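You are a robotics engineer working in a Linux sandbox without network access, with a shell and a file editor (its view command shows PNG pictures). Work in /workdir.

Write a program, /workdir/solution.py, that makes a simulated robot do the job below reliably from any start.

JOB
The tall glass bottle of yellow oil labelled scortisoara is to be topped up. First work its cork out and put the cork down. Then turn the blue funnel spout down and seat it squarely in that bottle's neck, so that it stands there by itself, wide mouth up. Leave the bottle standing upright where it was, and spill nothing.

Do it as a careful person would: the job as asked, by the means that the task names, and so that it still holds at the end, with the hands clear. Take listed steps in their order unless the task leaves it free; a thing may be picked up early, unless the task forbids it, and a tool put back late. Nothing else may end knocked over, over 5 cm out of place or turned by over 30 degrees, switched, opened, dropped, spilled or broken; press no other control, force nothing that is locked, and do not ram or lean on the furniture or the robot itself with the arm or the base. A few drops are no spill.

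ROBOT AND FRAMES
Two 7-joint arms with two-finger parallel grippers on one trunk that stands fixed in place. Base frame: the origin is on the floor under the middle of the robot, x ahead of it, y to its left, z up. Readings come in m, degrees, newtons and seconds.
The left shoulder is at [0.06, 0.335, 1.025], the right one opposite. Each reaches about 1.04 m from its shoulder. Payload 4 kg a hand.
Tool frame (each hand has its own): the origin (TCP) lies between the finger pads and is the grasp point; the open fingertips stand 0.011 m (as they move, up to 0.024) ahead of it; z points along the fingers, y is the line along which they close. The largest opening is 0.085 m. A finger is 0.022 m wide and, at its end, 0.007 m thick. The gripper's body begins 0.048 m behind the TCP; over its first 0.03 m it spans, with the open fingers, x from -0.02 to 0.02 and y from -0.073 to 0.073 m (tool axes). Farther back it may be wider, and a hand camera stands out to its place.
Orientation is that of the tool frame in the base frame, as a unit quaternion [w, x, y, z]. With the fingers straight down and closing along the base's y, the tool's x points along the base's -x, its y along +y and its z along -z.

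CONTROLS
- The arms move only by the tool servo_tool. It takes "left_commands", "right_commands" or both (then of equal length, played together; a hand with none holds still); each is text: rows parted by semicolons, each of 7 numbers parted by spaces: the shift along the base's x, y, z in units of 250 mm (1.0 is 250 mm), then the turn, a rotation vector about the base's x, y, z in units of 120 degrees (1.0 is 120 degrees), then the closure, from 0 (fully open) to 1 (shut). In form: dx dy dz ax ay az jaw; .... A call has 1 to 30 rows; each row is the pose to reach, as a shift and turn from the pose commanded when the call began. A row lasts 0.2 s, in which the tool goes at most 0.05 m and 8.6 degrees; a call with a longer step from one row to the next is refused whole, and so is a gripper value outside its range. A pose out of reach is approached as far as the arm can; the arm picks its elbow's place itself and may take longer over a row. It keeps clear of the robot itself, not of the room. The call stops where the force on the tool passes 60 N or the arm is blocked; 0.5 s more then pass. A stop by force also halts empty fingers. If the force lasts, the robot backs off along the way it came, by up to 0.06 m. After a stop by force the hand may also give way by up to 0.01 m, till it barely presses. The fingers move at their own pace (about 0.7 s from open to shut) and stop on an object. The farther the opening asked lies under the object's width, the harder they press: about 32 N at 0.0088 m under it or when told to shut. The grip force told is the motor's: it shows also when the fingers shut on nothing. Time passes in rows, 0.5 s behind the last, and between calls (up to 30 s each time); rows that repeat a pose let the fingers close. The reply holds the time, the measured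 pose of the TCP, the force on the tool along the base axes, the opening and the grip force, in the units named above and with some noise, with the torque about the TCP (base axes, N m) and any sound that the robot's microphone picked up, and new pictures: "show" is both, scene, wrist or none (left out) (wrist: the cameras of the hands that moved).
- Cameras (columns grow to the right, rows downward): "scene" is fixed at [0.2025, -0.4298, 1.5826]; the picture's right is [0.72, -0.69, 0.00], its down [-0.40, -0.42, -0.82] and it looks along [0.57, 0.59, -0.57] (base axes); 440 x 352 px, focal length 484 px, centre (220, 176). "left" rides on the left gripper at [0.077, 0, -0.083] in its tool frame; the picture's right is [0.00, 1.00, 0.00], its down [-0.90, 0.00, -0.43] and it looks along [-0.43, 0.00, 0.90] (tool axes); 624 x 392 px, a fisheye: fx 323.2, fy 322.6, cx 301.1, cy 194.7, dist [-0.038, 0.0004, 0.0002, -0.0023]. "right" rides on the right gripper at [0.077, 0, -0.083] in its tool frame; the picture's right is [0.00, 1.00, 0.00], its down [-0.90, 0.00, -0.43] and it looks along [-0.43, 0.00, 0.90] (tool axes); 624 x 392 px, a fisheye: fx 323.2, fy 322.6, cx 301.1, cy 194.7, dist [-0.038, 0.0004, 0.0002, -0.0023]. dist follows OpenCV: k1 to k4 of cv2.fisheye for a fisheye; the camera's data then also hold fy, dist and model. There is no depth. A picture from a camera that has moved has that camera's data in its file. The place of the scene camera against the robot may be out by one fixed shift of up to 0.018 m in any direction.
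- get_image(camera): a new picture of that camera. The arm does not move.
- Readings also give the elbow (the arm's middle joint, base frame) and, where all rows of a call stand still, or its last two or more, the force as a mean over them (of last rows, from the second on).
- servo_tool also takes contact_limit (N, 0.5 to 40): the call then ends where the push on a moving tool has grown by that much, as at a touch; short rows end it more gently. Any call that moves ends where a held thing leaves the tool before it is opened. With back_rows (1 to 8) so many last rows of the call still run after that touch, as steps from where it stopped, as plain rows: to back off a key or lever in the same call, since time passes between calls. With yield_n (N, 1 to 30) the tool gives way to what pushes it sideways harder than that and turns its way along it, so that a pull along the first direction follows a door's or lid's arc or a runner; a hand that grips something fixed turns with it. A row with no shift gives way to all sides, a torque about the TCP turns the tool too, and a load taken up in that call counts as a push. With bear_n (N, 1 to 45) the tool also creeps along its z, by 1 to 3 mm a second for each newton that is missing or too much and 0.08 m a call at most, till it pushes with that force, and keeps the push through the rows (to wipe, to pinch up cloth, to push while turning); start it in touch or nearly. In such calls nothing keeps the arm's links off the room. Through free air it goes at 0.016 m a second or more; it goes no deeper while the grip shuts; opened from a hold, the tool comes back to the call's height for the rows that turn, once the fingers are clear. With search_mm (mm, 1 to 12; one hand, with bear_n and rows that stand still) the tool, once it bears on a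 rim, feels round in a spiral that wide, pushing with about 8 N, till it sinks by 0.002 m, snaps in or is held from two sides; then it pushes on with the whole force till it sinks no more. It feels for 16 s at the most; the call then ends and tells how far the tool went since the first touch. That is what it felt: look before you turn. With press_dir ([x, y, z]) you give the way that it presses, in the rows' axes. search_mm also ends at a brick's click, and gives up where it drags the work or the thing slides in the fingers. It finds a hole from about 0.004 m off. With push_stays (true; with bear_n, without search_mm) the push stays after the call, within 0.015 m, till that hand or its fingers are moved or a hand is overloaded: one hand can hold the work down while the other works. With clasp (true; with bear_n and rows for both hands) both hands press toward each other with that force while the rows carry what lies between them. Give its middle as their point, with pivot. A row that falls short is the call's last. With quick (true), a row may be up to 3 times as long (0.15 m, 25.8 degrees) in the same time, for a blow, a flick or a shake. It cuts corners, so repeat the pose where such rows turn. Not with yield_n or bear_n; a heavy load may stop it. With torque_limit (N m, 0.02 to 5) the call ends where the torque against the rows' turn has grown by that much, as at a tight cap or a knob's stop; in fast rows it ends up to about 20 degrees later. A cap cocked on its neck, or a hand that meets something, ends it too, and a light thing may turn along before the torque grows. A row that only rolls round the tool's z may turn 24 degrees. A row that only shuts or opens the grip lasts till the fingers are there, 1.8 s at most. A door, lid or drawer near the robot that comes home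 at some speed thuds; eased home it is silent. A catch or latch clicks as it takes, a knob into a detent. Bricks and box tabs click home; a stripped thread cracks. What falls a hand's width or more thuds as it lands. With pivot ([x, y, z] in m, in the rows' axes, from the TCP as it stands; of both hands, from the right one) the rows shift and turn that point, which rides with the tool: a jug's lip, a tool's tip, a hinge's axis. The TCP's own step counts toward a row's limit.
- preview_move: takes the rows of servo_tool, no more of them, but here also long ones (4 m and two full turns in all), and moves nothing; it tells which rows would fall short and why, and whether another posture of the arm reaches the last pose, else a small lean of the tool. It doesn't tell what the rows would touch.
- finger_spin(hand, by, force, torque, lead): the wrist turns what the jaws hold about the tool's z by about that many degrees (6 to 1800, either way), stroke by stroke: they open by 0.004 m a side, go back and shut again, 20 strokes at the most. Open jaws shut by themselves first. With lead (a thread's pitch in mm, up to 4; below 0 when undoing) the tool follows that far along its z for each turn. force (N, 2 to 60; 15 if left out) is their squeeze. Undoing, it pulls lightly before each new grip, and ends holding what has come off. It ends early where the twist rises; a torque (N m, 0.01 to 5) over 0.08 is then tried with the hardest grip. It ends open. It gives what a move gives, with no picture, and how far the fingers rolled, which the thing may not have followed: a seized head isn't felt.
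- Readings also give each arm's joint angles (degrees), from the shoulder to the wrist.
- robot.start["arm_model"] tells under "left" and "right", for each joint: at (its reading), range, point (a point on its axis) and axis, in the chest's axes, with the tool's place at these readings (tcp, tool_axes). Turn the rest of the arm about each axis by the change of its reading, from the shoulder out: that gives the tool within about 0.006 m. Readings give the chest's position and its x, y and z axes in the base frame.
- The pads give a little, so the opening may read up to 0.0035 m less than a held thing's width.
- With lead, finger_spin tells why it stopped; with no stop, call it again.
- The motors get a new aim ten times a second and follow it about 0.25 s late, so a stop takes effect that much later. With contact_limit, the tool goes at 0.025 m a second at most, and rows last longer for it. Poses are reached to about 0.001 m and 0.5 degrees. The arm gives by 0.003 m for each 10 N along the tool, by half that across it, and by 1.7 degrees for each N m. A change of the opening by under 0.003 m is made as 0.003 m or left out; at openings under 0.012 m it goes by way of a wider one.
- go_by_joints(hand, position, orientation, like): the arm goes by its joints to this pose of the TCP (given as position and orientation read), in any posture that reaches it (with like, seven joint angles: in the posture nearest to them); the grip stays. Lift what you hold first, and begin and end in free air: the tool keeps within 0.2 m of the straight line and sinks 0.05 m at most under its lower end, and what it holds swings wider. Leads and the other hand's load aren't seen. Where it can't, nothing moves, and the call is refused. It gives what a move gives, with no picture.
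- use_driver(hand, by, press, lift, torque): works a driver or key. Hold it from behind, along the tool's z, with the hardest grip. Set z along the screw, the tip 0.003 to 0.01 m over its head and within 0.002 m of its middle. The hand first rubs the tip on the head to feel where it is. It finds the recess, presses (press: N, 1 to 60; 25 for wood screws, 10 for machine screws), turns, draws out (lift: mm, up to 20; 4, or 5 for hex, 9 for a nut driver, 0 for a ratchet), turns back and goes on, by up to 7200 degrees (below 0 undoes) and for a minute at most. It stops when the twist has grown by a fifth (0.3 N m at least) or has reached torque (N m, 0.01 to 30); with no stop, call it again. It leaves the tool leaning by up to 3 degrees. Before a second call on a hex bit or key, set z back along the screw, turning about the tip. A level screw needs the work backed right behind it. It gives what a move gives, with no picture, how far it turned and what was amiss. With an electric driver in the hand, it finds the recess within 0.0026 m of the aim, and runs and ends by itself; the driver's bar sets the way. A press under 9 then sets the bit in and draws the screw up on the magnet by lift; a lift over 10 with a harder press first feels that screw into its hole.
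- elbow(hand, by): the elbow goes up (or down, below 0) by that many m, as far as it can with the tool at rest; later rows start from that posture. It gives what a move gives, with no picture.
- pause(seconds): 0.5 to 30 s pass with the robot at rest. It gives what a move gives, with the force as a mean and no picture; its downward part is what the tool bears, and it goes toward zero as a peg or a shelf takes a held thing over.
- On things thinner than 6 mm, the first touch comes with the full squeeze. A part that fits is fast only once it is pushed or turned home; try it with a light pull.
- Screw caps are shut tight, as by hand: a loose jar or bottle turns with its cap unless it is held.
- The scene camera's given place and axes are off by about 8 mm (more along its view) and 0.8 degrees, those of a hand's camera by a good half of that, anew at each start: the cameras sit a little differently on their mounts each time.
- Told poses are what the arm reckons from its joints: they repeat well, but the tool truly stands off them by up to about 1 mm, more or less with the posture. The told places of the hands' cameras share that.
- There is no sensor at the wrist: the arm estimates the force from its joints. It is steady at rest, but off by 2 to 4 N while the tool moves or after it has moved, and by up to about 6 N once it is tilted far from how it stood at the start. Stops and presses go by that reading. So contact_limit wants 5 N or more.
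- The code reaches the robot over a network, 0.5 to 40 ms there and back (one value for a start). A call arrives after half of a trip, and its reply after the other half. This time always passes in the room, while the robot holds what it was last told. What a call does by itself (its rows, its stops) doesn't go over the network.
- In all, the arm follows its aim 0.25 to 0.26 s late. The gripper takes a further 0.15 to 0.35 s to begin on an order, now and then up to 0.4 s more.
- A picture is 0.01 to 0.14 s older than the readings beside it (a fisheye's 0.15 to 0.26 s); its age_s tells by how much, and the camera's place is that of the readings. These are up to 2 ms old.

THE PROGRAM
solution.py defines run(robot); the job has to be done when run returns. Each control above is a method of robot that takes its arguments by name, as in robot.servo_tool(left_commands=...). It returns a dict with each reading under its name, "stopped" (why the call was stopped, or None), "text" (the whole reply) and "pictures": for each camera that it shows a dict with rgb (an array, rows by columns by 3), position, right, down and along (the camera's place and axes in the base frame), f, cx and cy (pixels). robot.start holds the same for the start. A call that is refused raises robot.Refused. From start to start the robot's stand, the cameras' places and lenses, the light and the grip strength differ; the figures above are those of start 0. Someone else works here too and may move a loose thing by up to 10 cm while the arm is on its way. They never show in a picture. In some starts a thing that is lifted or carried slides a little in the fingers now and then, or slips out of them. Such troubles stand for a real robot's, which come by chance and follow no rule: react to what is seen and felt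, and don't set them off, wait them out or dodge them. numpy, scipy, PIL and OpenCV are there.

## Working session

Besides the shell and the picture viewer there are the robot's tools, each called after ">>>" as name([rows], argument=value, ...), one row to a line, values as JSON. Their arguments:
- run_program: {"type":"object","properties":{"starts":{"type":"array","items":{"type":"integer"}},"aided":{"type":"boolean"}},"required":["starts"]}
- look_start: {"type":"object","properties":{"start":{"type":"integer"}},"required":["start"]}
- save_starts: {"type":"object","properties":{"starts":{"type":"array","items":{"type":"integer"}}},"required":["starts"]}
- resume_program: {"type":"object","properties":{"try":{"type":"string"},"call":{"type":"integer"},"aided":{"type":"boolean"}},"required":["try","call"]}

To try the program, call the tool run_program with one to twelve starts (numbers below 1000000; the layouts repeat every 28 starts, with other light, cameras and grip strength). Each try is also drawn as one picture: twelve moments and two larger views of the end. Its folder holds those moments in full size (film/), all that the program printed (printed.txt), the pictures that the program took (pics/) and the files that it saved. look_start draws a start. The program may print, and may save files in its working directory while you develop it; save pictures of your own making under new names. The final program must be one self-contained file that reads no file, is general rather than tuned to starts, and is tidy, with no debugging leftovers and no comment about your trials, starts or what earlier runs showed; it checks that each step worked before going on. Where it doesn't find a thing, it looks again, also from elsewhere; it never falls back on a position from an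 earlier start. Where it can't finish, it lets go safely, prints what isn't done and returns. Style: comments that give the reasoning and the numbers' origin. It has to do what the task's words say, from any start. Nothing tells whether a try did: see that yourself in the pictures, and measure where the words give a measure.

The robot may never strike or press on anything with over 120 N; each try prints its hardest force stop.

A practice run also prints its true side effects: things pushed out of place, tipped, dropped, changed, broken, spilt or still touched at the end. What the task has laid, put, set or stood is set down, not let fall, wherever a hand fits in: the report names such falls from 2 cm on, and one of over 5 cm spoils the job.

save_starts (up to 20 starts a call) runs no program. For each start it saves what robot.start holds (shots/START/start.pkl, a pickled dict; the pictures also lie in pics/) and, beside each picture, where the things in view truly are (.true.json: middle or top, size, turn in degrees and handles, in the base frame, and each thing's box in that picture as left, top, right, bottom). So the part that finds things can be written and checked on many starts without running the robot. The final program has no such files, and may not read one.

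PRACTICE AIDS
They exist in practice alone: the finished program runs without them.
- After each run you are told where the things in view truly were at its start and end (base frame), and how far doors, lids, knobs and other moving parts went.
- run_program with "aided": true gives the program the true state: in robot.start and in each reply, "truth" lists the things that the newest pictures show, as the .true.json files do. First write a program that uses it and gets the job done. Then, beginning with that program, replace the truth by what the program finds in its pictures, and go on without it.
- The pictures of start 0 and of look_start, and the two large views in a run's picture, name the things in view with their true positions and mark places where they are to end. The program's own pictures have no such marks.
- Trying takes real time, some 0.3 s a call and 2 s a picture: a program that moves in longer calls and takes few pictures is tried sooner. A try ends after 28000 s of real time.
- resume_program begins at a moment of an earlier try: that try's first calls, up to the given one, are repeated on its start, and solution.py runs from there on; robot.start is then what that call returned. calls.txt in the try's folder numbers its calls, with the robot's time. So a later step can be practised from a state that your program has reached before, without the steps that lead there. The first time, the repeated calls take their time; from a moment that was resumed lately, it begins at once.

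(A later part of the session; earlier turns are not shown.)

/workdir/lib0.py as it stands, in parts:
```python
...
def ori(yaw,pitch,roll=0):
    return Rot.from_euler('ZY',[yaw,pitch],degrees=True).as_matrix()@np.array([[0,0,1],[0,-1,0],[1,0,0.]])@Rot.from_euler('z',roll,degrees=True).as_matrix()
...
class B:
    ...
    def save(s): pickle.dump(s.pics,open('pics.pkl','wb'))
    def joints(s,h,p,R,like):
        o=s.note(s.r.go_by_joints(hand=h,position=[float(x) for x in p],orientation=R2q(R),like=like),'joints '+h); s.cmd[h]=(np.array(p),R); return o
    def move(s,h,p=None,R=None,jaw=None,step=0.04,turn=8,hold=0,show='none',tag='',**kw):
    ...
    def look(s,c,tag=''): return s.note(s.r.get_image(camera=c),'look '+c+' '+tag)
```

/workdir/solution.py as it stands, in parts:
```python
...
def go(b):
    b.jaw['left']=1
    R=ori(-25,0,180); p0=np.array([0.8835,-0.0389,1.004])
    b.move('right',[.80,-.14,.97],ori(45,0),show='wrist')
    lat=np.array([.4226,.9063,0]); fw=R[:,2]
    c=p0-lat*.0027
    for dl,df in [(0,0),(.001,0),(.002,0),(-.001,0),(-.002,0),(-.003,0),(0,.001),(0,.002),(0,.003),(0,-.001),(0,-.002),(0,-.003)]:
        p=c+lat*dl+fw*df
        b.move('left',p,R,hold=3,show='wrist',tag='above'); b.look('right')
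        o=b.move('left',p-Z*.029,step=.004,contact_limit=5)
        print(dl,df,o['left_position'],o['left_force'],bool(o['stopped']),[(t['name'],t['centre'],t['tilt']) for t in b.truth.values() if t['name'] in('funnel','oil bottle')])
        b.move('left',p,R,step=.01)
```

View /workdir/view/v.png

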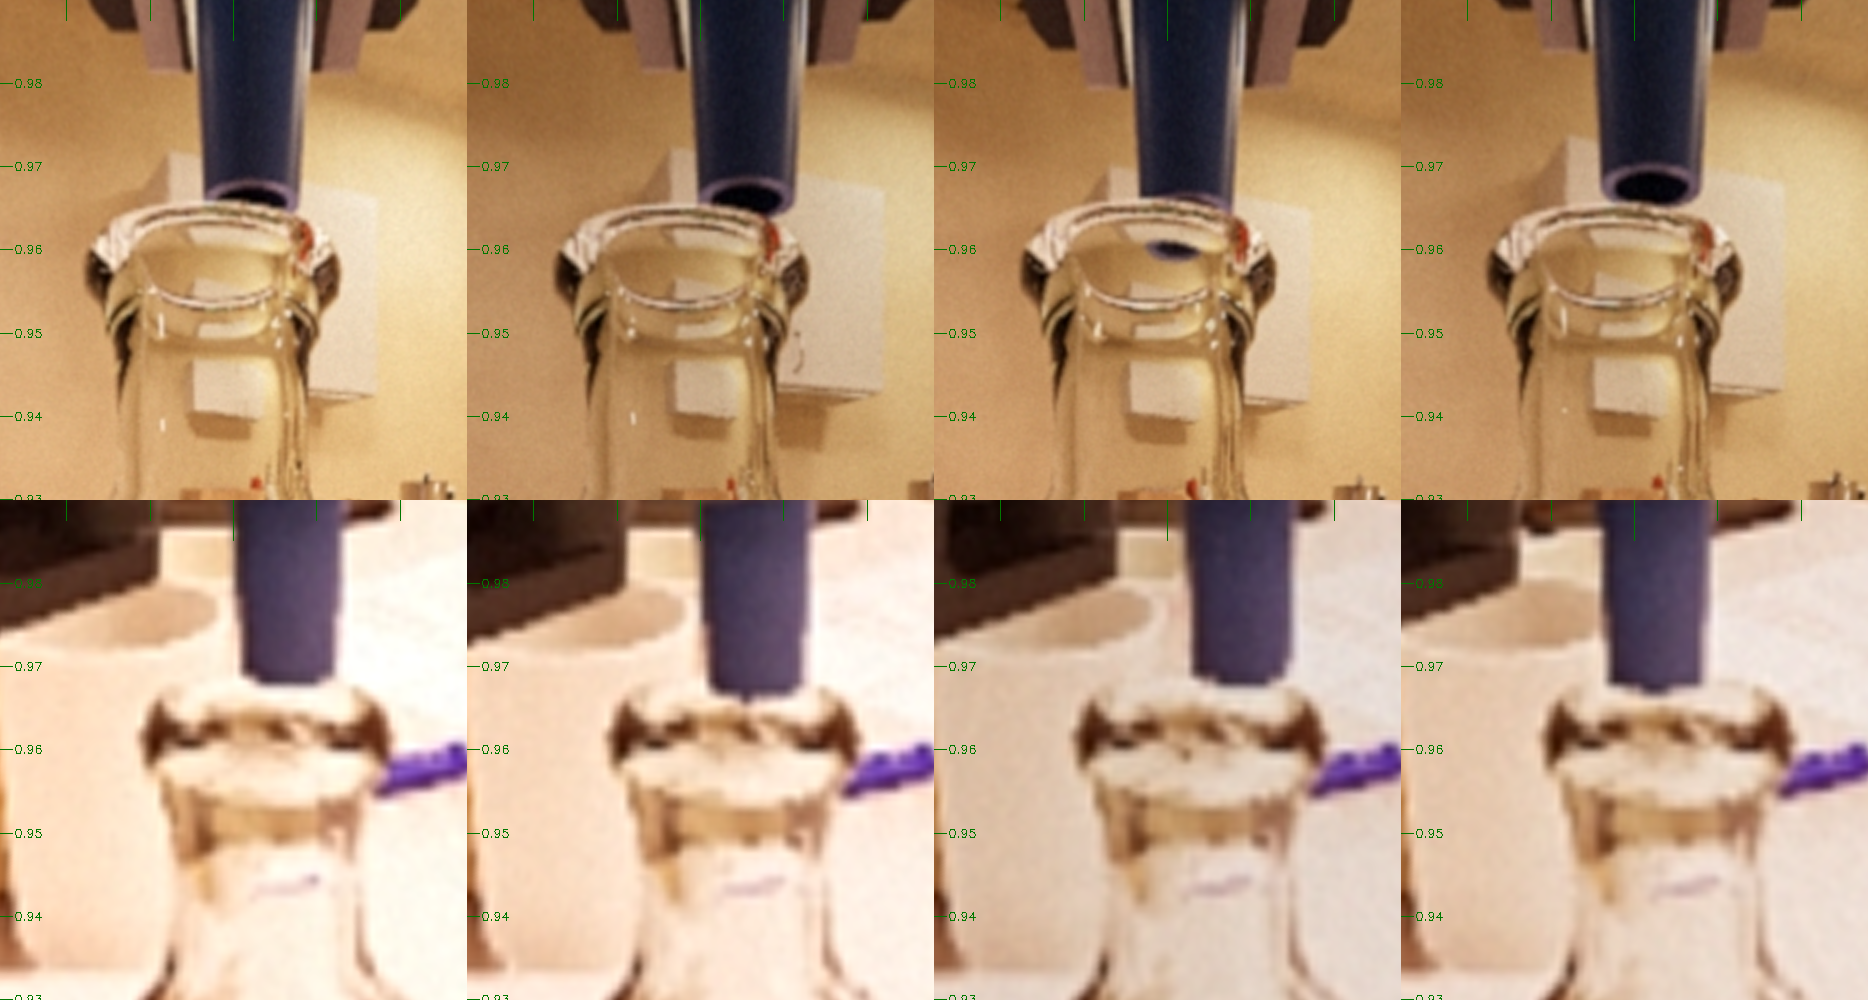

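```bash
cd /workdir; python3 - <<'E'
s=open('solution.py').read()
s=s.replace("c=p0-lat*.0027","c=np.array([.8837,-.0367,1.004])")
s=s.replace("[(0,0),(.001,0),(.002,0),(-.001,0),(-.002,0),(-.003,0),(0,.001),(0,.002),(0,.003),(0,-.001),(0,-.002),(0,-.003)]","[(0,0),(.001,0),(.002,0),(.003,0),(-.001,0),(-.002,0),(-.003,0),(0,.001),(0,.002),(0,.003),(0,-.001),(0,-.002),(0,-.003)]")
open('solution.py','w').write(s)
E
```

```text
(no output)
```

>>> resume_program(try="007_start1", call=36, aided=true)

```text
start 1: the program ran to its end; ended at 119 s after 53 calls; force stops 0; side effects: funnel is still touched; picture: runs/009_start1/film.png
truly, at the start (base frame, m): oil bottle middle [0.889, -0.038, 0.855], turned -52.0 degrees; funnel middle [0.88, 0.14, 0.812], turned -90.0 degrees
truly, at the end (base frame, m): oil bottle middle [0.888, -0.041, 0.855], turned -53.0 degrees; funnel middle [0.891, -0.033, 1.029], turned 40.0 degrees; cork middle [0.883, -0.176, 0.964], turned -16.0 degrees; cork middle [0.884, -0.253, 0.963], turned -1.0 degrees; oil bottle middle [0.883, -0.176, 0.856], turned -16.0 degrees; cork middle [0.97, -0.216, 0.968], turned -15.0 degrees; oil bottle middle [0.884, -0.253, 0.855], turned -1.0 degrees; cork middle [0.889, -0.331, 0.965], turned -36.0 degrees; oil bottle middle [0.97, -0.216, 0.858], turned -15.0 degrees; oil bottle middle [0.889, -0.331, 0.856], turned -36.0 degrees; oil bottle middle [0.95, -0.336, 0.857], turned -35.0 degrees; pliers handle middle [1.071, -0.327, 0.762], turned to -0.0 degrees (shut 0.0, open 7.0); tall paper cup middle [1.098, 0.252, 0.801], turned -22.0 degrees; pliers middle [1.11, -0.325, 0.761], turned 60.0 degrees
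truly, parts that move: scale power button slides from 0 (shut) to 1 (open) mm: -0 at the start, -0 to -0 on the way, -0 at the end; pliers handle turns from 0 (shut) to 7 (open) degrees: -0 at the start, -0 to -0 on the way, -0 at the end
0 0 [0.8844, -0.0365, 0.9747] [2.7, 0.5, -0.2] False [('oil bottle', [0.888, -0.041, 0.855], 0), ('funnel', [0.895, -0.034, 1.0], 180)]
0.001 0 [0.8842, -0.0362, 0.9755] [1.7, 0.8, 0.6] False [('oil bottle', [0.888, -0.041, 0.855], 0), ('funnel', [0.895, -0.034, 1.001], 180)]
0.002 0 [0.8849, -0.0348, 0.998] [2.5, 0.2, 0.8] True [('oil bottle', [0.888, -0.041, 0.855], 0), ('funnel', [0.896, -0.032, 1.024], 180)]
0.003 0 [0.8852, -0.0342, 0.998] [2.1, 0.8, 0.5] True [('oil bottle', [0.888, -0.041, 0.855], 0), ('funnel', [0.896, -0.032, 1.023], 180)]
-0.001 0 [0.8824, -0.0376, 0.9746] [2.1, 1.9, -0.4] False [('oil bottle', [0.887, -0.041, 0.856], 0), ('funnel', [0.894, -0.035, 1.0], 180)]
-0.002 0 [0.8828, -0.039, 0.9978] [2.3, 0.0, 0.5] True [('oil bottle', [0.888, -0.041, 0.855], 0), ('funnel', [0.894, -0.036, 1.023], 180)]
-0.003 0 [0.8824, -0.0387, 0.9979] [2.4, 0.4, 1.1] True [('oil bottle', [0.888, -0.041, 0.855], 0), ('funnel', [0.894, -0.036, 1.023], 180)]
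0 0.001 [0.8842, -0.0371, 0.9749] [2.7, 0.2, 0.0] False [('oil bottle', [0.888, -0.041, 0.855], 0), ('funnel', [0.895, -0.035, 1.001], 180)]
0 0.002 [0.8853, -0.0374, 0.9749] [1.7, 1.3, 0.5] False [('oil bottle', [0.888, -0.041, 0.856], 0), ('funnel', [0.896, -0.035, 1.0], 180)]
0 0.003 [0.8861, -0.0379, 0.9981] [1.8, 0.7, 0.9] True [('oil bottle', [0.888, -0.041, 0.855], 0), ('funnel', [0.897, -0.036, 1.024], 180)]
0 -0.001 [0.8833, -0.0367, 0.9745] [1.0, -0.1, 1.0] False [('oil bottle', [0.888, -0.041, 0.855], 0), ('funnel', [0.894, -0.034, 1.0], 180)]
0 -0.002 [0.8821, -0.0356, 0.998] [2.3, 0.7, 0.3] True [('oil bottle', [0.888, -0.041, 0.855], 0), ('funnel', [0.893, -0.033, 1.023], 180)]
0 -0.003 [0.8814, -0.0361, 0.998] [2.1, 0.8, 0.1] True [('oil bottle', [0.888, -0.041, 0.855], 0), ('funnel', [0.893, -0.034, 1.023], 180)]
```

```bash
cd /workdir; sed -n '35,42p' runs/009_start1/calls.txt
cat lib0.py > solution.py; cat >> solution.py <<'E'
Z=np.array([0,0,1.])
def run(robot):
    b=B(robot)
    try: go(b)
    finally: b.save()
def go(b):
    b.jaw['left']=1
    R=b.cmd['left'][1]
    def tell(o): print(o['t'],o['left_position'],o['left_force'],o['left_width'],o['left_grip_force'],bool(o['stopped']),[(t['name'],t['centre'],t['yaw'],t['tilt']) for t in b.truth.values() if t['name'] in('funnel','oil bottle')], 'heard' in o['text'] and o['text'].split('heard')[1])
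    tell(b.move('left',b.cmd['left'][0]-Z*.004,step=.002,contact_limit=5,show='wrist'))
    b.move('right',[.78,-.15,1.0],ori(45,-8),show='wrist')
    for j in (.85,.8,.76,.72,.68,.64,.6,.55,.5,.4,.3,.1):
        tell(b.move('left',jaw=j,hold=1,show='wrist')); b.look('right')
    tell(b.move('left',b.cmd['left'][0]-R[:,2]*.1,step=.015,show='both'))
    b.look('right')
E
```

```text
35 66.2 s servo_tool
36 66.2 s get_image
37 67.3 s servo_tool
38 68.6 s servo_tool
39 68.7 s get_image
40 70.8 s servo_tool
41 71.9 s servo_tool
42 73.2 s servo_tool
```

>>> resume_program(try="009_start1", call=40, aided=true)

```text
start 1: the program ran to its end; ended at 90 s after 28 calls; force stops 0; side effects: none; picture: runs/010_start1/film.png
truly, at the start (base frame, m): oil bottle middle [0.889, -0.038, 0.855], turned -52.0 degrees; funnel middle [0.88, 0.14, 0.812], turned -90.0 degrees
truly, at the end (base frame, m): oil bottle middle [0.888, -0.041, 0.855], turned -53.0 degrees; funnel middle [0.893, -0.033, 0.976], turned 52.0 degrees; cork middle [0.883, -0.176, 0.964], turned -16.0 degrees; cork middle [0.884, -0.253, 0.963], turned -1.0 degrees; oil bottle middle [0.883, -0.176, 0.856], turned -16.0 degrees; cork middle [0.97, -0.216, 0.968], turned -15.0 degrees; cork middle [0.889, -0.331, 0.965], turned -36.0 degrees; oil bottle middle [0.884, -0.253, 0.855], turned -1.0 degrees; cork middle [0.95, -0.336, 0.966], turned -35.0 degrees; oil bottle middle [0.97, -0.216, 0.858], turned -15.0 degrees; oil bottle middle [0.889, -0.331, 0.856], turned -36.0 degrees; oil bottle middle [0.95, -0.336, 0.857], turned -35.0 degrees; tare button middle [0.829, -0.469, 0.769], slid to -0.0 (shut 0.0, open 0.001); pliers handle middle [1.071, -0.327, 0.762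], turned to -0.0 degrees (shut 0.0, open 7.0); tall paper cup middle [1.098, 0.252, 0.801], turned -22.0 degrees; pliers middle [1.11, -0.325, 0.761], turned 60.0 degrees
truly, parts that move: scale power button slides from 0 (shut) to 1 (open) mm: -0 at the start, -0 to -0 on the way, -0 at the end; pliers handle turns from 0 (shut) to 7 (open) degrees: -0 at the start, -0 to -0 on the way, -0 at the end; tare button slides from 0 (shut) to 1 (open) mm: -0 at the start, -0 to -0 on the way, -0 at the end
71.9 [0.8842, -0.0364, 0.9717] [2.6, 1.0, 0.1] 0.0179 31.1 False [('oil bottle', [0.888, -0.041, 0.855], -53.0, 0), ('funnel', [0.895, -0.034, 0.997], 40.0, 180)] False
73.8 [0.8841, -0.0364, 0.9717] [2.5, 0.7, -0.9] 0.0179 17.2 False [('oil bottle', [0.888, -0.041, 0.855], -53.0, 0), ('funnel', [0.895, -0.034, 0.997], 40.0, 180)] False
75.3 [0.8841, -0.0364, 0.9717] [2.6, 0.7, -0.8] 0.0179 5.1 False [('oil bottle', [0.888, -0.041, 0.855], -53.0, 0), ('funnel', [0.894, -0.033, 0.993], 49.0, 180)] False
76.2 [0.8841, -0.0364, 0.9717] [2.6, 0.8, -0.8] 0.0207 0.6 False [('oil bottle', [0.888, -0.041, 0.855], -53.0, 0), ('funnel', [0.894, -0.033, 0.991], 49.0, 178)] False
77.7 [0.8841, -0.0364, 0.9717] [2.7, 0.8, -0.7] 0.0238 0.2 False [('oil bottle', [0.888, -0.041, 0.855], -53.0, 0), ('funnel', [0.894, -0.033, 0.989], 50.0, 179)] False
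78.7 [0.8841, -0.0365, 0.9717] [2.5, 0.8, -0.9] 0.0281 0.3 False [('oil bottle', [0.888, -0.041, 0.855], -53.0, 0), ('funnel', [0.894, -0.033, 0.986], 50.0, 178)] False
80.1 [0.8841, -0.0365, 0.9715] [2.4, 0.8, -1.0] 0.0308 0.6 False [('oil bottle', [0.888, -0.041, 0.855], -53.0, 0), ('funnel', [0.893, -0.033, 0.984], 50.0, 178)] False
81.1 [0.8841, -0.0365, 0.9714] [2.5, 0.8, -1.0] 0.0339 0.4 False [('oil bottle', [0.888, -0.041, 0.855], -53.0, 0), ('funnel', [0.893, -0.033, 0.982], 51.0, 178)] False
82.2 [0.8841, -0.0365, 0.9713] [2.6, 0.7, -1.0] 0.0378 1.0 False [('oil bottle', [0.888, -0.041, 0.855], -53.0, 0), ('funnel', [0.893, -0.033, 0.979], 51.0, 178)] False
83.6 [0.8841, -0.0365, 0.9713] [2.4, 0.7, -0.9] 0.0425 0.5 False [('oil bottle', [0.888, -0.041, 0.855], -53.0, 0), ('funnel', [0.893, -0.033, 0.976], 52.0, 178)] False
84.8 [0.8841, -0.0365, 0.9713] [2.4, 0.8, -0.7] 0.0511 0.1 False [('oil bottle', [0.888, -0.041, 0.855], -53.0, 0), ('funnel', [0.893, -0.033, 0.976], 52.0, 178)] False
86.1 [0.884, -0.0366, 0.9713] [2.4, 0.8, -0.8] 0.0593 0.0 False [('oil bottle', [0.888, -0.041, 0.855], -53.0, 0), ('funnel', [0.893, -0.033, 0.976], 52.0, 178)] False
87.5 [0.884, -0.0366, 0.9713] [2.6, 0.9, -0.8] 0.0772 0.1 False [('oil bottle', [0.888, -0.041, 0.855], -53.0, 0), ('funnel', [0.893, -0.033, 0.976], 52.0, 178)] False
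89.5 [0.7934, 0.0058, 0.972] [3.4, 0.3, -1.4] 0.0772 0.0 False [('oil bottle', [0.888, -0.041, 0.855], -53.0, 0), ('funnel', [0.893, -0.033, 0.976], 52.0, 178)] False
```

View /workdir/runs/010_start1/film.png

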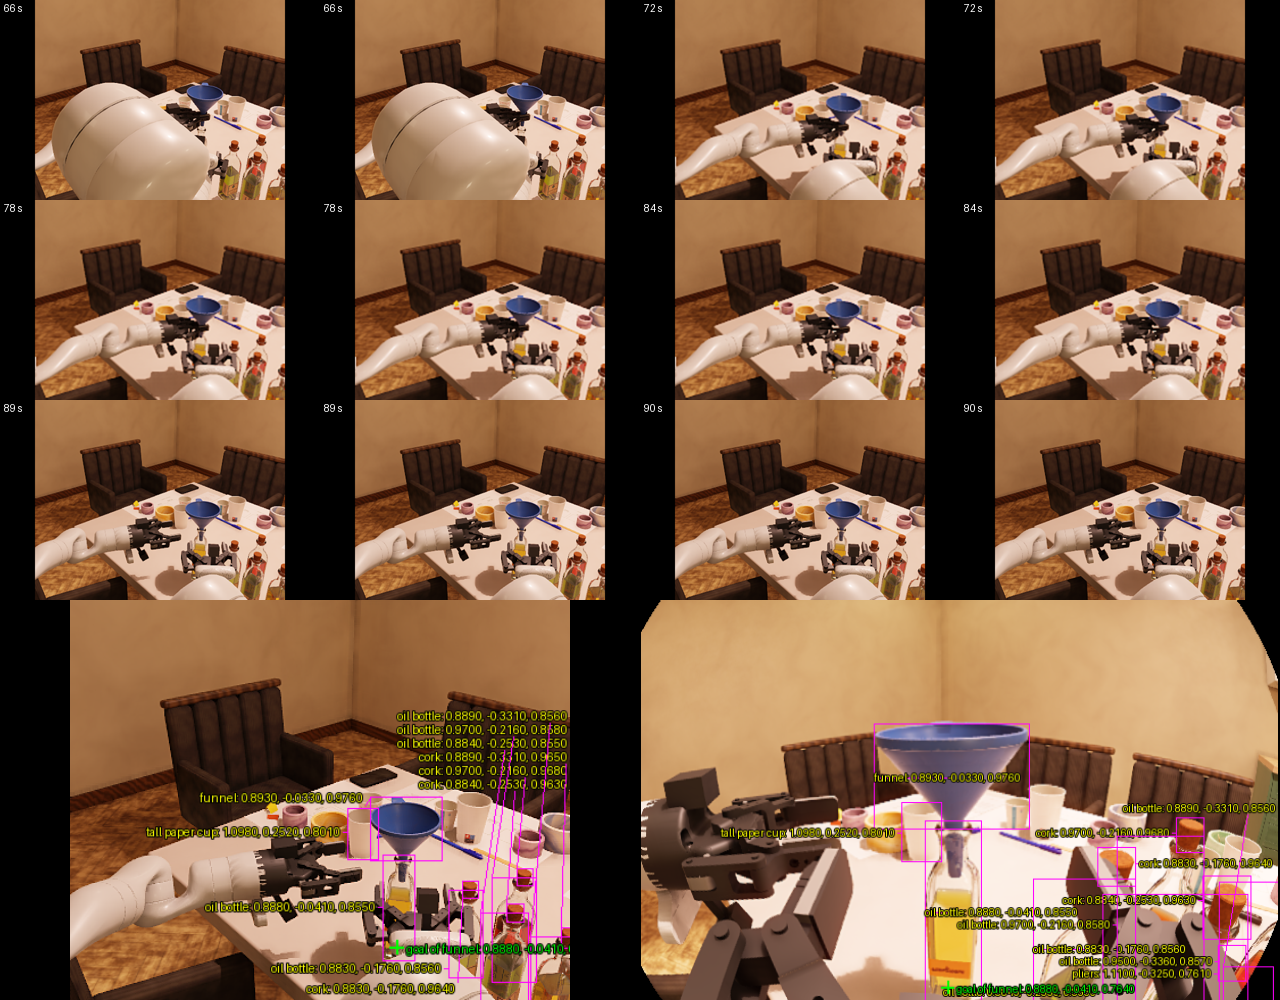

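```bash
cd /workdir; cat lib0.py > solution.py; cat >> solution.py <<'E'
Z=np.array([0,0,1.])
def run(robot):
    b=B(robot)
    try: go(b)
    finally: b.save()
def go(b):
    T=lambda n: np.array(b.truth[n]['centre'])
    def axis():
        F=T('funnel'); a=np.radians(b.truth['funnel']['yaw']); F[:2]-=.01*np.array([np.cos(a),np.sin(a)]); return F
    b.joints('left',[.6,.22,1.06],ori(-20,10),[20,37,1,132,-4,-69,0])
    b.joints('right',[.6,-.22,1.06],ori(25,10),[20,37,1,132,-4,-69,0])
    b.look('left');b.look('right')
    for k in range(3):
        B0=T('oil bottle'); yaw=b.truth['oil bottle']['yaw']; yaw=(yaw+35+45)%90-45-35
        R=ori(yaw,0); b.move('left',[*(B0-R[:,2]*.10)[:2],.95],R,show='wrist')
        if np.linalg.norm(B0-T('oil bottle'))>.004: continue
        b.move('left',[*(B0-R[:,2]*.10)[:2],.86],R)
        if np.linalg.norm(B0-T('oil bottle'))>.004: continue
        b.move('left',[*(B0-R[:,2]*.05)[:2],.86],R)
        if np.linalg.norm(B0-T('oil bottle'))<.004: break
    RL=R
    b.move('left',[*B0[:2],.86],R,step=.02)
    b.move('left',jaw=1,hold=3)
    B0=T('oil bottle')
    C=np.array([*B0[:2],.98]); R=ori(15,28)
    b.move('right',C-R[:,2]*.07,R,jaw=.45,show='wrist')
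    b.move('right',C-R[:,2]*.004,R,step=.015)
    b.move('right',jaw=1,hold=3)
    p=b.cmd['right'][0].copy()
    b.move('right',p+Z*.02,step=.002,tag='pull')
    b.move('right',p+Z*.03-[.07,.02,0])
    D=np.array([.78,B0[1]-.05,.83])
    b.move('right',[*D[:2],.95]); b.move('right',D)
    b.move('right',[*D[:2],.778],step=.005,contact_limit=5,show='wrist')
    b.move('right',jaw=.5,hold=2)
    b.move('right',b.cmd['right'][0]-R[:,2]*.05+Z*.02)
    b.move('right',[.74,B0[1]-.12,1.0],ori(35,10),jaw=0,show='wrist')
    b.move('left',jaw=0,hold=2)
    b.move('left',[*(B0-RL[:,2]*.10)[:2],.86],step=.02)
    b.move('left',[*(B0-RL[:,2]*.10)[:2],.96])
    for k in range(3):
        F=axis(); F0=T('funnel')
        R=ori(-25,0)
        b.move('left',[*(F-R[:,2]*.10)[:2],.96],R)
        b.move('left',[*(F-R[:,2]*.09)[:2],.87],R,show='wrist')
        if np.linalg.norm(F0-T('funnel'))>.004: continue
        b.move('left',[*(F-R[:,2]*.06)[:2],.837],R,jaw=.4)
        if np.linalg.norm(F0-T('funnel'))<.004: break
    b.move('left',[*(F-R[:,2]*.005)[:2],.837],R,step=.015)
    b.move('left',jaw=1,hold=3)
    b.move('left',b.cmd['left'][0]+Z*.07,step=.02)
    s=-1 if b.last['left_joint angles'][6]>0 else 1
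    b.move('left',R=ori(-25,0,90*s))
    b.move('left',R=ori(-25,0,180*s))
    R=b.cmd['left'][1]
    b.move('left',b.cmd['left'][0]*[1,1,0]+Z*1.015)
    if b.last['left_width']<.008: print('LOST'); b.look('right'); return
    B0=T('oil bottle')
    b.move('left',[*(B0-R[:,2]*.005)[:2],1.012],step=.02,hold=2)
    b.move('right',[B0[0]-.09,B0[1]-.10,1.0],ori(47,0))
    for d in [(0,0),(.002,0),(-.002,0),(0,.002),(0,-.002)]:
        if b.last['left_width']<.008: print('LOST'); b.look('right'); return
        p=b.cmd['left'][0]+(T('oil bottle')-axis())*[1,1,0]+[*d,0]; p[2]=1.006
        b.move('left',p,R,hold=2,show='wrist'); b.look('right')
        o=b.move('left',p-Z*.032,step=.004,contact_limit=5)
        if o['left_position'][2]<.985: break
        b.move('left',p,R,step=.01)
    else: print('NOT IN'); return
    for j in (.76,.68,.6,.5,.3):
        b.move('left',jaw=j,hold=1)
    b.move('left',b.cmd['left'][0]-R[:,2]*.1,step=.015,show='wrist')
    b.look('right'); print(b.truth['funnel'])
E
```

```text
(no output)
```

>>> run_program(starts=[0,2,3,4,5,6,7,8,9,10,11,12], aided=true)

```text
start 0: the program ran to its end; ended at 83 s after 44 calls; force stops 0; side effects: none; picture: runs/011_start0/film.png
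truly, at the start (base frame, m): oil bottle middle [0.889, -0.088, 0.855], turned -52.0 degrees; funnel middle [0.88, 0.09, 0.812], turned -90.0 degrees
truly, at the end (base frame, m): oil bottle middle [0.889, -0.089, 0.855], turned -52.0 degrees; funnel middle [0.897, -0.082, 0.984], turned 41.0 degrees; cork middle [0.883, -0.226, 0.964], turned -16.0 degrees; cork middle [0.884, -0.303, 0.963], turned -1.0 degrees; cork middle [0.97, -0.266, 0.968], turned -15.0 degrees; oil bottle middle [0.883, -0.226, 0.856], turned -16.0 degrees; cork middle [0.889, -0.381, 0.965], turned -36.0 degrees; oil bottle middle [0.884, -0.303, 0.855], turned -1.0 degrees; cork middle [0.785, -0.139, 0.764], turned -53.0 degrees; oil bottle middle [0.97, -0.266, 0.858], turned -15.0 degrees; cork middle [0.95, -0.386, 0.966], turned -35.0 degrees; oil bottle middle [0.889, -0.381, 0.856], turned -36.0 degrees; oil bottle middle [0.95, -0.386, 0.857], turned -35.0 degrees; tare button middle [0.829, -0.519, 0.769], slid to -0.0 (shut 0.0, open 0.001); pliers handle middle [1.071, -0.377, 0.762], turned to -0.0 degrees (shut 0.0, open 7.0); tall paper cup middle [1.098, 0.202, 0.801], turned -22.0 degrees
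truly, parts that move: pliers handle turns from 0 (shut) to 7 (open) degrees: -0 at the start, -0 to -0 on the way, -0 at the end; tare button slides from 0 (shut) to 1 (open) mm: -0 at the start, -0 to -0 on the way, -0 at the end
{'name': 'funnel', 'centre': [0.897, -0.082, 0.984], 'size': [0.135, 0.115, 0.125], 'yaw': 41.0, 'tilt': 179, 'foot_top_z': [0.92, 1.047]}

start 2: the program ran to its end; ended at 82 s after 44 calls; force stops 0; side effects: none; picture: runs/011_start2/film.png
truly, at the start (base frame, m): oil bottle middle [0.889, 0.012, 0.855], turned -52.0 degrees; funnel middle [0.88, 0.19, 0.812], turned -90.0 degrees
truly, at the end (base frame, m): oil bottle middle [0.889, 0.012, 0.855], turned -52.0 degrees; funnel middle [0.895, 0.02, 0.976], turned 53.0 degrees; cork middle [0.883, -0.126, 0.964], turned -16.0 degrees; cork middle [0.884, -0.203, 0.963], turned -1.0 degrees; cork middle [0.97, -0.166, 0.968], turned -15.0 degrees; oil bottle middle [0.883, -0.126, 0.856], turned -16.0 degrees; cork middle [0.889, -0.281, 0.965], turned -36.0 degrees; oil bottle middle [0.884, -0.203, 0.855], turned -1.0 degrees; cork middle [0.784, -0.037, 0.764], turned -52.0 degrees; oil bottle middle [0.97, -0.166, 0.858], turned -15.0 degrees; cork middle [0.95, -0.286, 0.966], turned -35.0 degrees; oil bottle middle [0.889, -0.281, 0.856], turned -36.0 degrees; oil bottle middle [0.95, -0.286, 0.857], turned -35.0 degrees; tare button middle [0.829, -0.419, 0.769], slid to -0.0 (shut 0.0, open 0.001); pliers handle middle [1.071, -0.277, 0.762], turned to -0.0 degrees (shut 0.0, open 7.0); tall paper cup middle [1.098, 0.302, 0.801], turned -22.0 degrees
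truly, parts that move: tare button slides from 0 (shut) to 1 (open) mm: -0 at the start, -0 to -0 on the way, -0 at the end; pliers handle turns from 0 (shut) to 7 (open) degrees: -0 at the start, -0 to -0 on the way, -0 at the end; scale power button slides from 0 (shut) to 1 (open) mm: -0 at the start, -0 to -0 on the way, -0 at the end
{'name': 'funnel', 'centre': [0.895, 0.02, 0.976], 'size': [0.135, 0.115, 0.125], 'yaw': 53.0, 'tilt': 179, 'foot_top_z': [0.912, 1.04]}

start 3: the program ran to its end; ended at 84 s after 44 calls; force stops 0; side effects: none; picture: runs/011_start3/film.png
truly, at the start (base frame, m): oil bottle middle [0.889, -0.088, 0.855], turned -52.0 degrees; funnel middle [0.88, 0.09, 0.812], turned -90.0 degrees
truly, at the end (base frame, m): oil bottle middle [0.89, -0.089, 0.855], turned -52.0 degrees; funnel middle [0.895, -0.081, 0.976], turned 53.0 degrees; cork middle [0.883, -0.226, 0.964], turned -16.0 degrees; cork middle [0.884, -0.303, 0.963], turned -1.0 degrees; cork middle [0.97, -0.266, 0.968], turned -15.0 degrees; oil bottle middle [0.883, -0.226, 0.856], turned -16.0 degrees; cork middle [0.889, -0.381, 0.965], turned -36.0 degrees; oil bottle middle [0.884, -0.303, 0.855], turned -1.0 degrees; cork middle [0.95, -0.386, 0.966], turned -35.0 degrees; oil bottle middle [0.97, -0.266, 0.858], turned -15.0 degrees; oil bottle middle [0.889, -0.381, 0.856], turned -36.0 degrees; oil bottle middle [0.95, -0.386, 0.857], turned -35.0 degrees; tare button middle [0.829, -0.519, 0.769], slid to -0.0 (shut 0.0, open 0.001); pliers handle middle [1.071, -0.377, 0.762], turned to -0.0 degrees (shut 0.0, open 7.0); tall paper cup middle [1.098, 0.202, 0.801], turned -22.0 degrees; pliers middle [1.11, -0.375, 0.761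], turned 60.0 degrees
truly, parts that move: pliers handle turns from 0 (shut) to 7 (open) degrees: -0 at the start, -0 to -0 on the way, -0 at the end; tare button slides from 0 (shut) to 1 (open) mm: -0 at the start, -0 to -0 on the way, -0 at the end; scale power button slides from 0 (shut) to 1 (open) mm: -0 at the start, -0 to -0 on the way, -0 at the end
{'name': 'funnel', 'centre': [0.895, -0.081, 0.976], 'size': [0.135, 0.115, 0.125], 'yaw': 53.0, 'tilt': 178, 'foot_top_z': [0.911, 1.041]}

start 4: the program ran to its end; ended at 85 s after 44 calls; force stops 0; side effects: none; picture: runs/011_start4/film.png
truly, at the start (base frame, m): oil bottle middle [0.889, -0.038, 0.855], turned -52.0 degrees; funnel middle [0.88, 0.14, 0.812], turned -90.0 degrees
truly, at the end (base frame, m): oil bottle middle [0.889, -0.039, 0.855], turned -52.0 degrees; funnel middle [0.896, -0.031, 0.975], turned 53.0 degrees; cork middle [0.883, -0.176, 0.964], turned -16.0 degrees; cork middle [0.884, -0.253, 0.963], turned -1.0 degrees; cork middle [0.97, -0.216, 0.968], turned -15.0 degrees; oil bottle middle [0.883, -0.176, 0.856], turned -16.0 degrees; cork middle [0.889, -0.331, 0.965], turned -36.0 degrees; oil bottle middle [0.884, -0.253, 0.855], turned -1.0 degrees; cork middle [0.95, -0.336, 0.966], turned -35.0 degrees; oil bottle middle [0.97, -0.216, 0.858], turned -15.0 degrees; oil bottle middle [0.889, -0.331, 0.856], turned -36.0 degrees; oil bottle middle [0.95, -0.336, 0.857], turned -35.0 degrees; tare button middle [0.829, -0.469, 0.769], slid to -0.0 (shut 0.0, open 0.001); pliers handle middle [1.071, -0.327, 0.762], turned to -0.0 degrees (shut 0.0, open 7.0); tall paper cup middle [1.098, 0.252, 0.801], turned -22.0 degrees; pliers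 middle [1.11, -0.325, 0.761], turned 60.0 degrees
truly, parts that move: tare button slides from 0 (shut) to 1 (open) mm: -0 at the start, -0 to -0 on the way, -0 at the end; pliers handle turns from 0 (shut) to 7 (open) degrees: -0 at the start, -0 to -0 on the way, -0 at the end
{'name': 'funnel', 'centre': [0.896, -0.031, 0.975], 'size': [0.135, 0.115, 0.125], 'yaw': 53.0, 'tilt': 178, 'foot_top_z': [0.91, 1.041]}

start 5: the program ran to its end; ended at 81 s after 44 calls; force stops 0; side effects: none; picture: runs/011_start5/film.png
truly, at the start (base frame, m): oil bottle middle [0.889, 0.012, 0.855], turned -52.0 degrees; funnel middle [0.88, 0.19, 0.812], turned -90.0 degrees
truly, at the end (base frame, m): oil bottle middle [0.889, 0.011, 0.855], turned -52.0 degrees; funnel middle [0.896, 0.019, 0.976], turned 53.0 degrees; cork middle [0.883, -0.126, 0.964], turned -16.0 degrees; cork middle [0.884, -0.203, 0.963], turned -1.0 degrees; cork middle [0.97, -0.166, 0.968], turned -15.0 degrees; oil bottle middle [0.883, -0.126, 0.856], turned -16.0 degrees; cork middle [0.889, -0.281, 0.965], turned -36.0 degrees; oil bottle middle [0.884, -0.203, 0.855], turned -1.0 degrees; cork middle [0.783, -0.037, 0.764], turned -53.0 degrees; cork middle [0.95, -0.286, 0.966], turned -35.0 degrees; oil bottle middle [0.97, -0.166, 0.858], turned -15.0 degrees; oil bottle middle [0.889, -0.281, 0.856], turned -36.0 degrees; oil bottle middle [0.95, -0.286, 0.857], turned -35.0 degrees; tare button middle [0.829, -0.419, 0.769], slid to -0.0 (shut 0.0, open 0.001); pliers handle middle [1.071, -0.277, 0.762], turned to -0.0 degrees (shut 0.0, open 7.0); tall paper cup middle [1.098, 0.302, 0.801], turned -22.0 degrees
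truly, parts that move: tare button slides from 0 (shut) to 1 (open) mm: -0 at the start, -0 to -0 on the way, -0 at the end; pliers handle turns from 0 (shut) to 7 (open) degrees: -0 at the start, -0 to -0 on the way, -0 at the end; scale power button slides from 0 (shut) to 1 (open) mm: -0 at the start, -0 to -0 on the way, -0 at the end
{'name': 'funnel', 'centre': [0.896, 0.019, 0.976], 'size': [0.135, 0.115, 0.125], 'yaw': 53.0, 'tilt': 178, 'foot_top_z': [0.91, 1.042]}

start 6: the program ran to its end; ended at 82 s after 44 calls; force stops 0; side effects: none; picture: runs/011_start6/film.png
truly, at the start (base frame, m): oil bottle middle [0.889, -0.088, 0.855], turned -52.0 degrees; funnel middle [0.88, 0.09, 0.812], turned -90.0 degrees
truly, at the end (base frame, m): oil bottle middle [0.889, -0.088, 0.855], turned -52.0 degrees; funnel middle [0.895, -0.08, 0.976], turned 53.0 degrees; cork middle [0.883, -0.226, 0.964], turned -16.0 degrees; cork middle [0.884, -0.303, 0.963], turned -1.0 degrees; cork middle [0.97, -0.266, 0.968], turned -15.0 degrees; oil bottle middle [0.883, -0.226, 0.856], turned -16.0 degrees; cork middle [0.889, -0.381, 0.965], turned -36.0 degrees; oil bottle middle [0.884, -0.303, 0.855], turned -1.0 degrees; oil bottle middle [0.97, -0.266, 0.858], turned -15.0 degrees; cork middle [0.95, -0.386, 0.966], turned -35.0 degrees; oil bottle middle [0.889, -0.381, 0.856], turned -36.0 degrees; oil bottle middle [0.95, -0.386, 0.857], turned -35.0 degrees; tare button middle [0.829, -0.519, 0.769], slid to -0.0 (shut 0.0, open 0.001); pliers handle middle [1.071, -0.377, 0.762], turned to -0.0 degrees (shut 0.0, open 7.0); tall paper cup middle [1.098, 0.202, 0.801], turned -22.0 degrees; pliers middle [1.11, -0.375,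 0.761], turned 60.0 degrees
truly, parts that move: pliers handle turns from 0 (shut) to 7 (open) degrees: -0 at the start, -0 to -0 on the way, -0 at the end; tare button slides from 0 (shut) to 1 (open) mm: -0 at the start, -0 to -0 on the way, -0 at the end
{'name': 'funnel', 'centre': [0.895, -0.08, 0.976], 'size': [0.135, 0.115, 0.125], 'yaw': 53.0, 'tilt': 179, 'foot_top_z': [0.912, 1.04]}

start 7: the program ran to its end; ended at 83 s after 44 calls; force stops 0; side effects: none; picture: runs/011_start7/film.png
truly, at the start (base frame, m): oil bottle middle [0.889, -0.038, 0.855], turned -52.0 degrees; funnel middle [0.88, 0.14, 0.812], turned -90.0 degrees
truly, at the end (base frame, m): oil bottle middle [0.889, -0.038, 0.855], turned -52.0 degrees; funnel middle [0.895, -0.03, 0.976], turned 53.0 degrees; cork middle [0.883, -0.176, 0.964], turned -16.0 degrees; cork middle [0.884, -0.253, 0.963], turned -1.0 degrees; oil bottle middle [0.883, -0.176, 0.856], turned -16.0 degrees; cork middle [0.97, -0.216, 0.968], turned -15.0 degrees; cork middle [0.889, -0.331, 0.965], turned -36.0 degrees; oil bottle middle [0.884, -0.253, 0.855], turned -1.0 degrees; cork middle [0.783, -0.086, 0.764], turned -53.0 degrees; oil bottle middle [0.97, -0.216, 0.858], turned -15.0 degrees; cork middle [0.95, -0.336, 0.966], turned -35.0 degrees; oil bottle middle [0.889, -0.331, 0.856], turned -36.0 degrees; oil bottle middle [0.95, -0.336, 0.857], turned -35.0 degrees; tare button middle [0.829, -0.469, 0.769], slid to -0.0 (shut 0.0, open 0.001); pliers handle middle [1.071, -0.327, 0.762], turned to -0.0 degrees (shut 0.0, open 7.0); tall paper cup middle [1.098, 0.252, 0.801], turned -22.0 degrees
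truly, parts that move: tare button slides from 0 (shut) to 1 (open) mm: -0 at the start, -0 to -0 on the way, -0 at the end; pliers handle turns from 0 (shut) to 7 (open) degrees: -0 at the start, -0 to -0 on the way, -0 at the end
{'name': 'funnel', 'centre': [0.895, -0.03, 0.976], 'size': [0.135, 0.115, 0.125], 'yaw': 53.0, 'tilt': 179, 'foot_top_z': [0.912, 1.04]}

start 8: the program ran to its end; ended at 81 s after 44 calls; force stops 0; side effects: none; picture: runs/011_start8/film.png
truly, at the start (base frame, m): oil bottle middle [0.889, 0.012, 0.855], turned -52.0 degrees; funnel middle [0.88, 0.19, 0.812], turned -90.0 degrees
truly, at the end (base frame, m): oil bottle middle [0.889, 0.011, 0.855], turned -52.0 degrees; funnel middle [0.895, 0.02, 0.976], turned 53.0 degrees; cork middle [0.883, -0.126, 0.964], turned -16.0 degrees; cork middle [0.884, -0.203, 0.963], turned -1.0 degrees; cork middle [0.97, -0.166, 0.968], turned -15.0 degrees; oil bottle middle [0.883, -0.126, 0.856], turned -16.0 degrees; cork middle [0.889, -0.281, 0.965], turned -36.0 degrees; oil bottle middle [0.884, -0.203, 0.855], turned -1.0 degrees; cork middle [0.95, -0.286, 0.966], turned -35.0 degrees; oil bottle middle [0.97, -0.166, 0.858], turned -15.0 degrees; oil bottle middle [0.889, -0.281, 0.856], turned -36.0 degrees; oil bottle middle [0.95, -0.286, 0.857], turned -35.0 degrees; tare button middle [0.829, -0.419, 0.769], slid to -0.0 (shut 0.0, open 0.001); pliers handle middle [1.071, -0.277, 0.762], turned to -0.0 degrees (shut 0.0, open 7.0); tall paper cup middle [1.098, 0.302, 0.801], turned -22.0 degrees; pliers middle [1.11, -0.275, 0.761], turned 60.0 degrees
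truly, parts that move: tare button slides from 0 (shut) to 1 (open) mm: -0 at the start, -0 to -0 on the way, -0 at the end; pliers handle turns from 0 (shut) to 7 (open) degrees: -0 at the start, -0 to -0 on the way, -0 at the end
{'name': 'funnel', 'centre': [0.895, 0.02, 0.976], 'size': [0.135, 0.115, 0.125], 'yaw': 53.0, 'tilt': 178, 'foot_top_z': [0.911, 1.041]}

start 9: the program ran to its end; ended at 81 s after 44 calls; force stops 0; side effects: none; picture: runs/011_start9/film.png
truly, at the start (base frame, m): oil bottle middle [0.889, -0.038, 0.855], turned -52.0 degrees; funnel middle [0.88, 0.14, 0.812], turned -90.0 degrees
truly, at the end (base frame, m): oil bottle middle [0.889, -0.038, 0.855], turned -52.0 degrees; funnel middle [0.895, -0.03, 0.975], turned 53.0 degrees; cork middle [0.883, -0.176, 0.964], turned -16.0 degrees; cork middle [0.884, -0.253, 0.963], turned -1.0 degrees; cork middle [0.97, -0.216, 0.968], turned -15.0 degrees; oil bottle middle [0.883, -0.176, 0.856], turned -16.0 degrees; cork middle [0.889, -0.331, 0.965], turned -36.0 degrees; oil bottle middle [0.884, -0.253, 0.855], turned -1.0 degrees; oil bottle middle [0.97, -0.216, 0.858], turned -15.0 degrees; cork middle [0.95, -0.336, 0.966], turned -35.0 degrees; oil bottle middle [0.889, -0.331, 0.856], turned -36.0 degrees; oil bottle middle [0.95, -0.336, 0.857], turned -35.0 degrees; tare button middle [0.829, -0.469, 0.769], slid to -0.0 (shut 0.0, open 0.001); pliers handle middle [1.071, -0.327, 0.762], turned to -0.0 degrees (shut 0.0, open 7.0); tall paper cup middle [1.098, 0.252, 0.801], turned -22.0 degrees; pliers middle [1.11, -0.325, 0.761], turned 60.0 degrees
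truly, parts that move: tare button slides from 0 (shut) to 1 (open) mm: -0 at the start, -0 to -0 on the way, -0 at the end; pliers handle turns from 0 (shut) to 7 (open) degrees: -0 at the start, -0 to -0 on the way, -0 at the end; scale power button slides from 0 (shut) to 1 (open) mm: -0 at the start, -0 to -0 on the way, -0 at the end
{'name': 'funnel', 'centre': [0.895, -0.03, 0.975], 'size': [0.135, 0.115, 0.125], 'yaw': 53.0, 'tilt': 178, 'foot_top_z': [0.909, 1.042]}

start 10: the program ran to its end; ended at 82 s after 44 calls; force stops 0; side effects: none; picture: runs/011_start10/film.png
truly, at the start (base frame, m): oil bottle middle [0.889, 0.012, 0.855], turned -52.0 degrees; funnel middle [0.88, 0.19, 0.812], turned -90.0 degrees
truly, at the end (base frame, m): oil bottle middle [0.889, 0.011, 0.855], turned -53.0 degrees; funnel middle [0.895, 0.019, 0.978], turned 51.0 degrees; cork middle [0.883, -0.126, 0.964], turned -16.0 degrees; cork middle [0.884, -0.203, 0.963], turned -1.0 degrees; oil bottle middle [0.883, -0.126, 0.856], turned -16.0 degrees; cork middle [0.97, -0.166, 0.968], turned -15.0 degrees; cork middle [0.889, -0.281, 0.965], turned -36.0 degrees; oil bottle middle [0.884, -0.203, 0.855], turned -1.0 degrees; oil bottle middle [0.97, -0.166, 0.858], turned -15.0 degrees; cork middle [0.95, -0.286, 0.966], turned -35.0 degrees; oil bottle middle [0.889, -0.281, 0.856], turned -36.0 degrees; oil bottle middle [0.95, -0.286, 0.857], turned -35.0 degrees; tare button middle [0.829, -0.419, 0.769], slid to -0.0 (shut 0.0, open 0.001); pliers handle middle [1.071, -0.277, 0.762], turned to -0.0 degrees (shut 0.0, open 7.0); tall paper cup middle [1.098, 0.302, 0.801], turned -22.0 degrees; pliers middle [1.11, -0.275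, 0.761], turned 60.0 degrees
truly, parts that move: tare button slides from 0 (shut) to 1 (open) mm: -0 at the start, -0 to -0 on the way, -0 at the end; pliers handle turns from 0 (shut) to 7 (open) degrees: -0 at the start, -0 to -0 on the way, -0 at the end; scale power button slides from 0 (shut) to 1 (open) mm: -0 at the start, -0 to -0 on the way, -0 at the end
{'name': 'funnel', 'centre': [0.895, 0.019, 0.978], 'size': [0.135, 0.115, 0.125], 'yaw': 51.0, 'tilt': 178, 'foot_top_z': [0.912, 1.044]}

start 11: the program ran to its end; ended at 85 s after 48 calls; force stops 0; side effects: none; picture: runs/011_start11/film.png
truly, at the start (base frame, m): oil bottle middle [0.889, -0.038, 0.855], turned -52.0 degrees; funnel middle [0.88, 0.14, 0.812], turned -90.0 degrees
truly, at the end (base frame, m): oil bottle middle [0.889, -0.038, 0.855], turned -52.0 degrees; funnel middle [0.895, -0.03, 0.976], turned 53.0 degrees; cork middle [0.883, -0.176, 0.964], turned -16.0 degrees; cork middle [0.884, -0.253, 0.963], turned -1.0 degrees; cork middle [0.97, -0.216, 0.968], turned -15.0 degrees; oil bottle middle [0.883, -0.176, 0.856], turned -16.0 degrees; cork middle [0.889, -0.331, 0.965], turned -36.0 degrees; oil bottle middle [0.884, -0.253, 0.855], turned -1.0 degrees; oil bottle middle [0.97, -0.216, 0.858], turned -15.0 degrees; cork middle [0.95, -0.336, 0.966], turned -35.0 degrees; oil bottle middle [0.889, -0.331, 0.856], turned -36.0 degrees; oil bottle middle [0.95, -0.336, 0.857], turned -35.0 degrees; tare button middle [0.829, -0.469, 0.769], slid to -0.0 (shut 0.0, open 0.001); pliers handle middle [1.071, -0.327, 0.762], turned to -0.0 degrees (shut 0.0, open 7.0); tall paper cup middle [1.098, 0.252, 0.801], turned -22.0 degrees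; pliers middle [1.11, -0.325, 0.761], turned 60.0 degrees
truly, parts that move: tare button slides from 0 (shut) to 1 (open) mm: -0 at the start, -0 to -0 on the way, -0 at the end; pliers handle turns from 0 (shut) to 7 (open) degrees: -0 at the start, -0 to -0 on the way, -0 at the end; scale power button slides from 0 (shut) to 1 (open) mm: -0 at the start, -0 to -0 on the way, -0 at the end
{'name': 'funnel', 'centre': [0.895, -0.03, 0.976], 'size': [0.135, 0.115, 0.125], 'yaw': 53.0, 'tilt': 178, 'foot_top_z': [0.911, 1.04]}

start 12: the program ran to its end; ended at 82 s after 44 calls; force stops 0; side effects: none; picture: runs/011_start12/film.png
truly, at the start (base frame, m): oil bottle middle [0.889, 0.012, 0.855], turned -52.0 degrees; funnel middle [0.88, 0.19, 0.812], turned -90.0 degrees
truly, at the end (base frame, m): oil bottle middle [0.889, 0.012, 0.855], turned -53.0 degrees; funnel middle [0.895, 0.02, 0.976], turned 53.0 degrees; cork middle [0.883, -0.126, 0.964], turned -16.0 degrees; cork middle [0.884, -0.203, 0.963], turned -1.0 degrees; cork middle [0.97, -0.166, 0.968], turned -15.0 degrees; oil bottle middle [0.883, -0.126, 0.856], turned -16.0 degrees; cork middle [0.889, -0.281, 0.965], turned -36.0 degrees; oil bottle middle [0.884, -0.203, 0.855], turned -1.0 degrees; oil bottle middle [0.97, -0.166, 0.858], turned -15.0 degrees; cork middle [0.95, -0.286, 0.966], turned -35.0 degrees; oil bottle middle [0.889, -0.281, 0.856], turned -36.0 degrees; oil bottle middle [0.95, -0.286, 0.857], turned -35.0 degrees; tare button middle [0.829, -0.419, 0.769], slid to -0.0 (shut 0.0, open 0.001); pliers handle middle [1.071, -0.277, 0.762], turned to -0.0 degrees (shut 0.0, open 7.0); scale power button middle [0.926, -0.406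, 0.769], slid to -0.0 (shut 0.0, open 0.001); tall paper cup middle [1.098, 0.302, 0.801], turned -22.0 degrees
truly, parts that move: tare button slides from 0 (shut) to 1 (open) mm: -0 at the start, -0 to -0 on the way, -0 at the end; pliers handle turns from 0 (shut) to 7 (open) degrees: -0 at the start, -0 to -0 on the way, -0 at the end; scale power button slides from 0 (shut) to 1 (open) mm: -0 at the start, -0 to -0 on the way, -0 at the end
{'name': 'funnel', 'centre': [0.895, 0.02, 0.976], 'size': [0.135, 0.115, 0.125], 'yaw': 53.0, 'tilt': 178, 'foot_top_z': [0.911, 1.041]}
```

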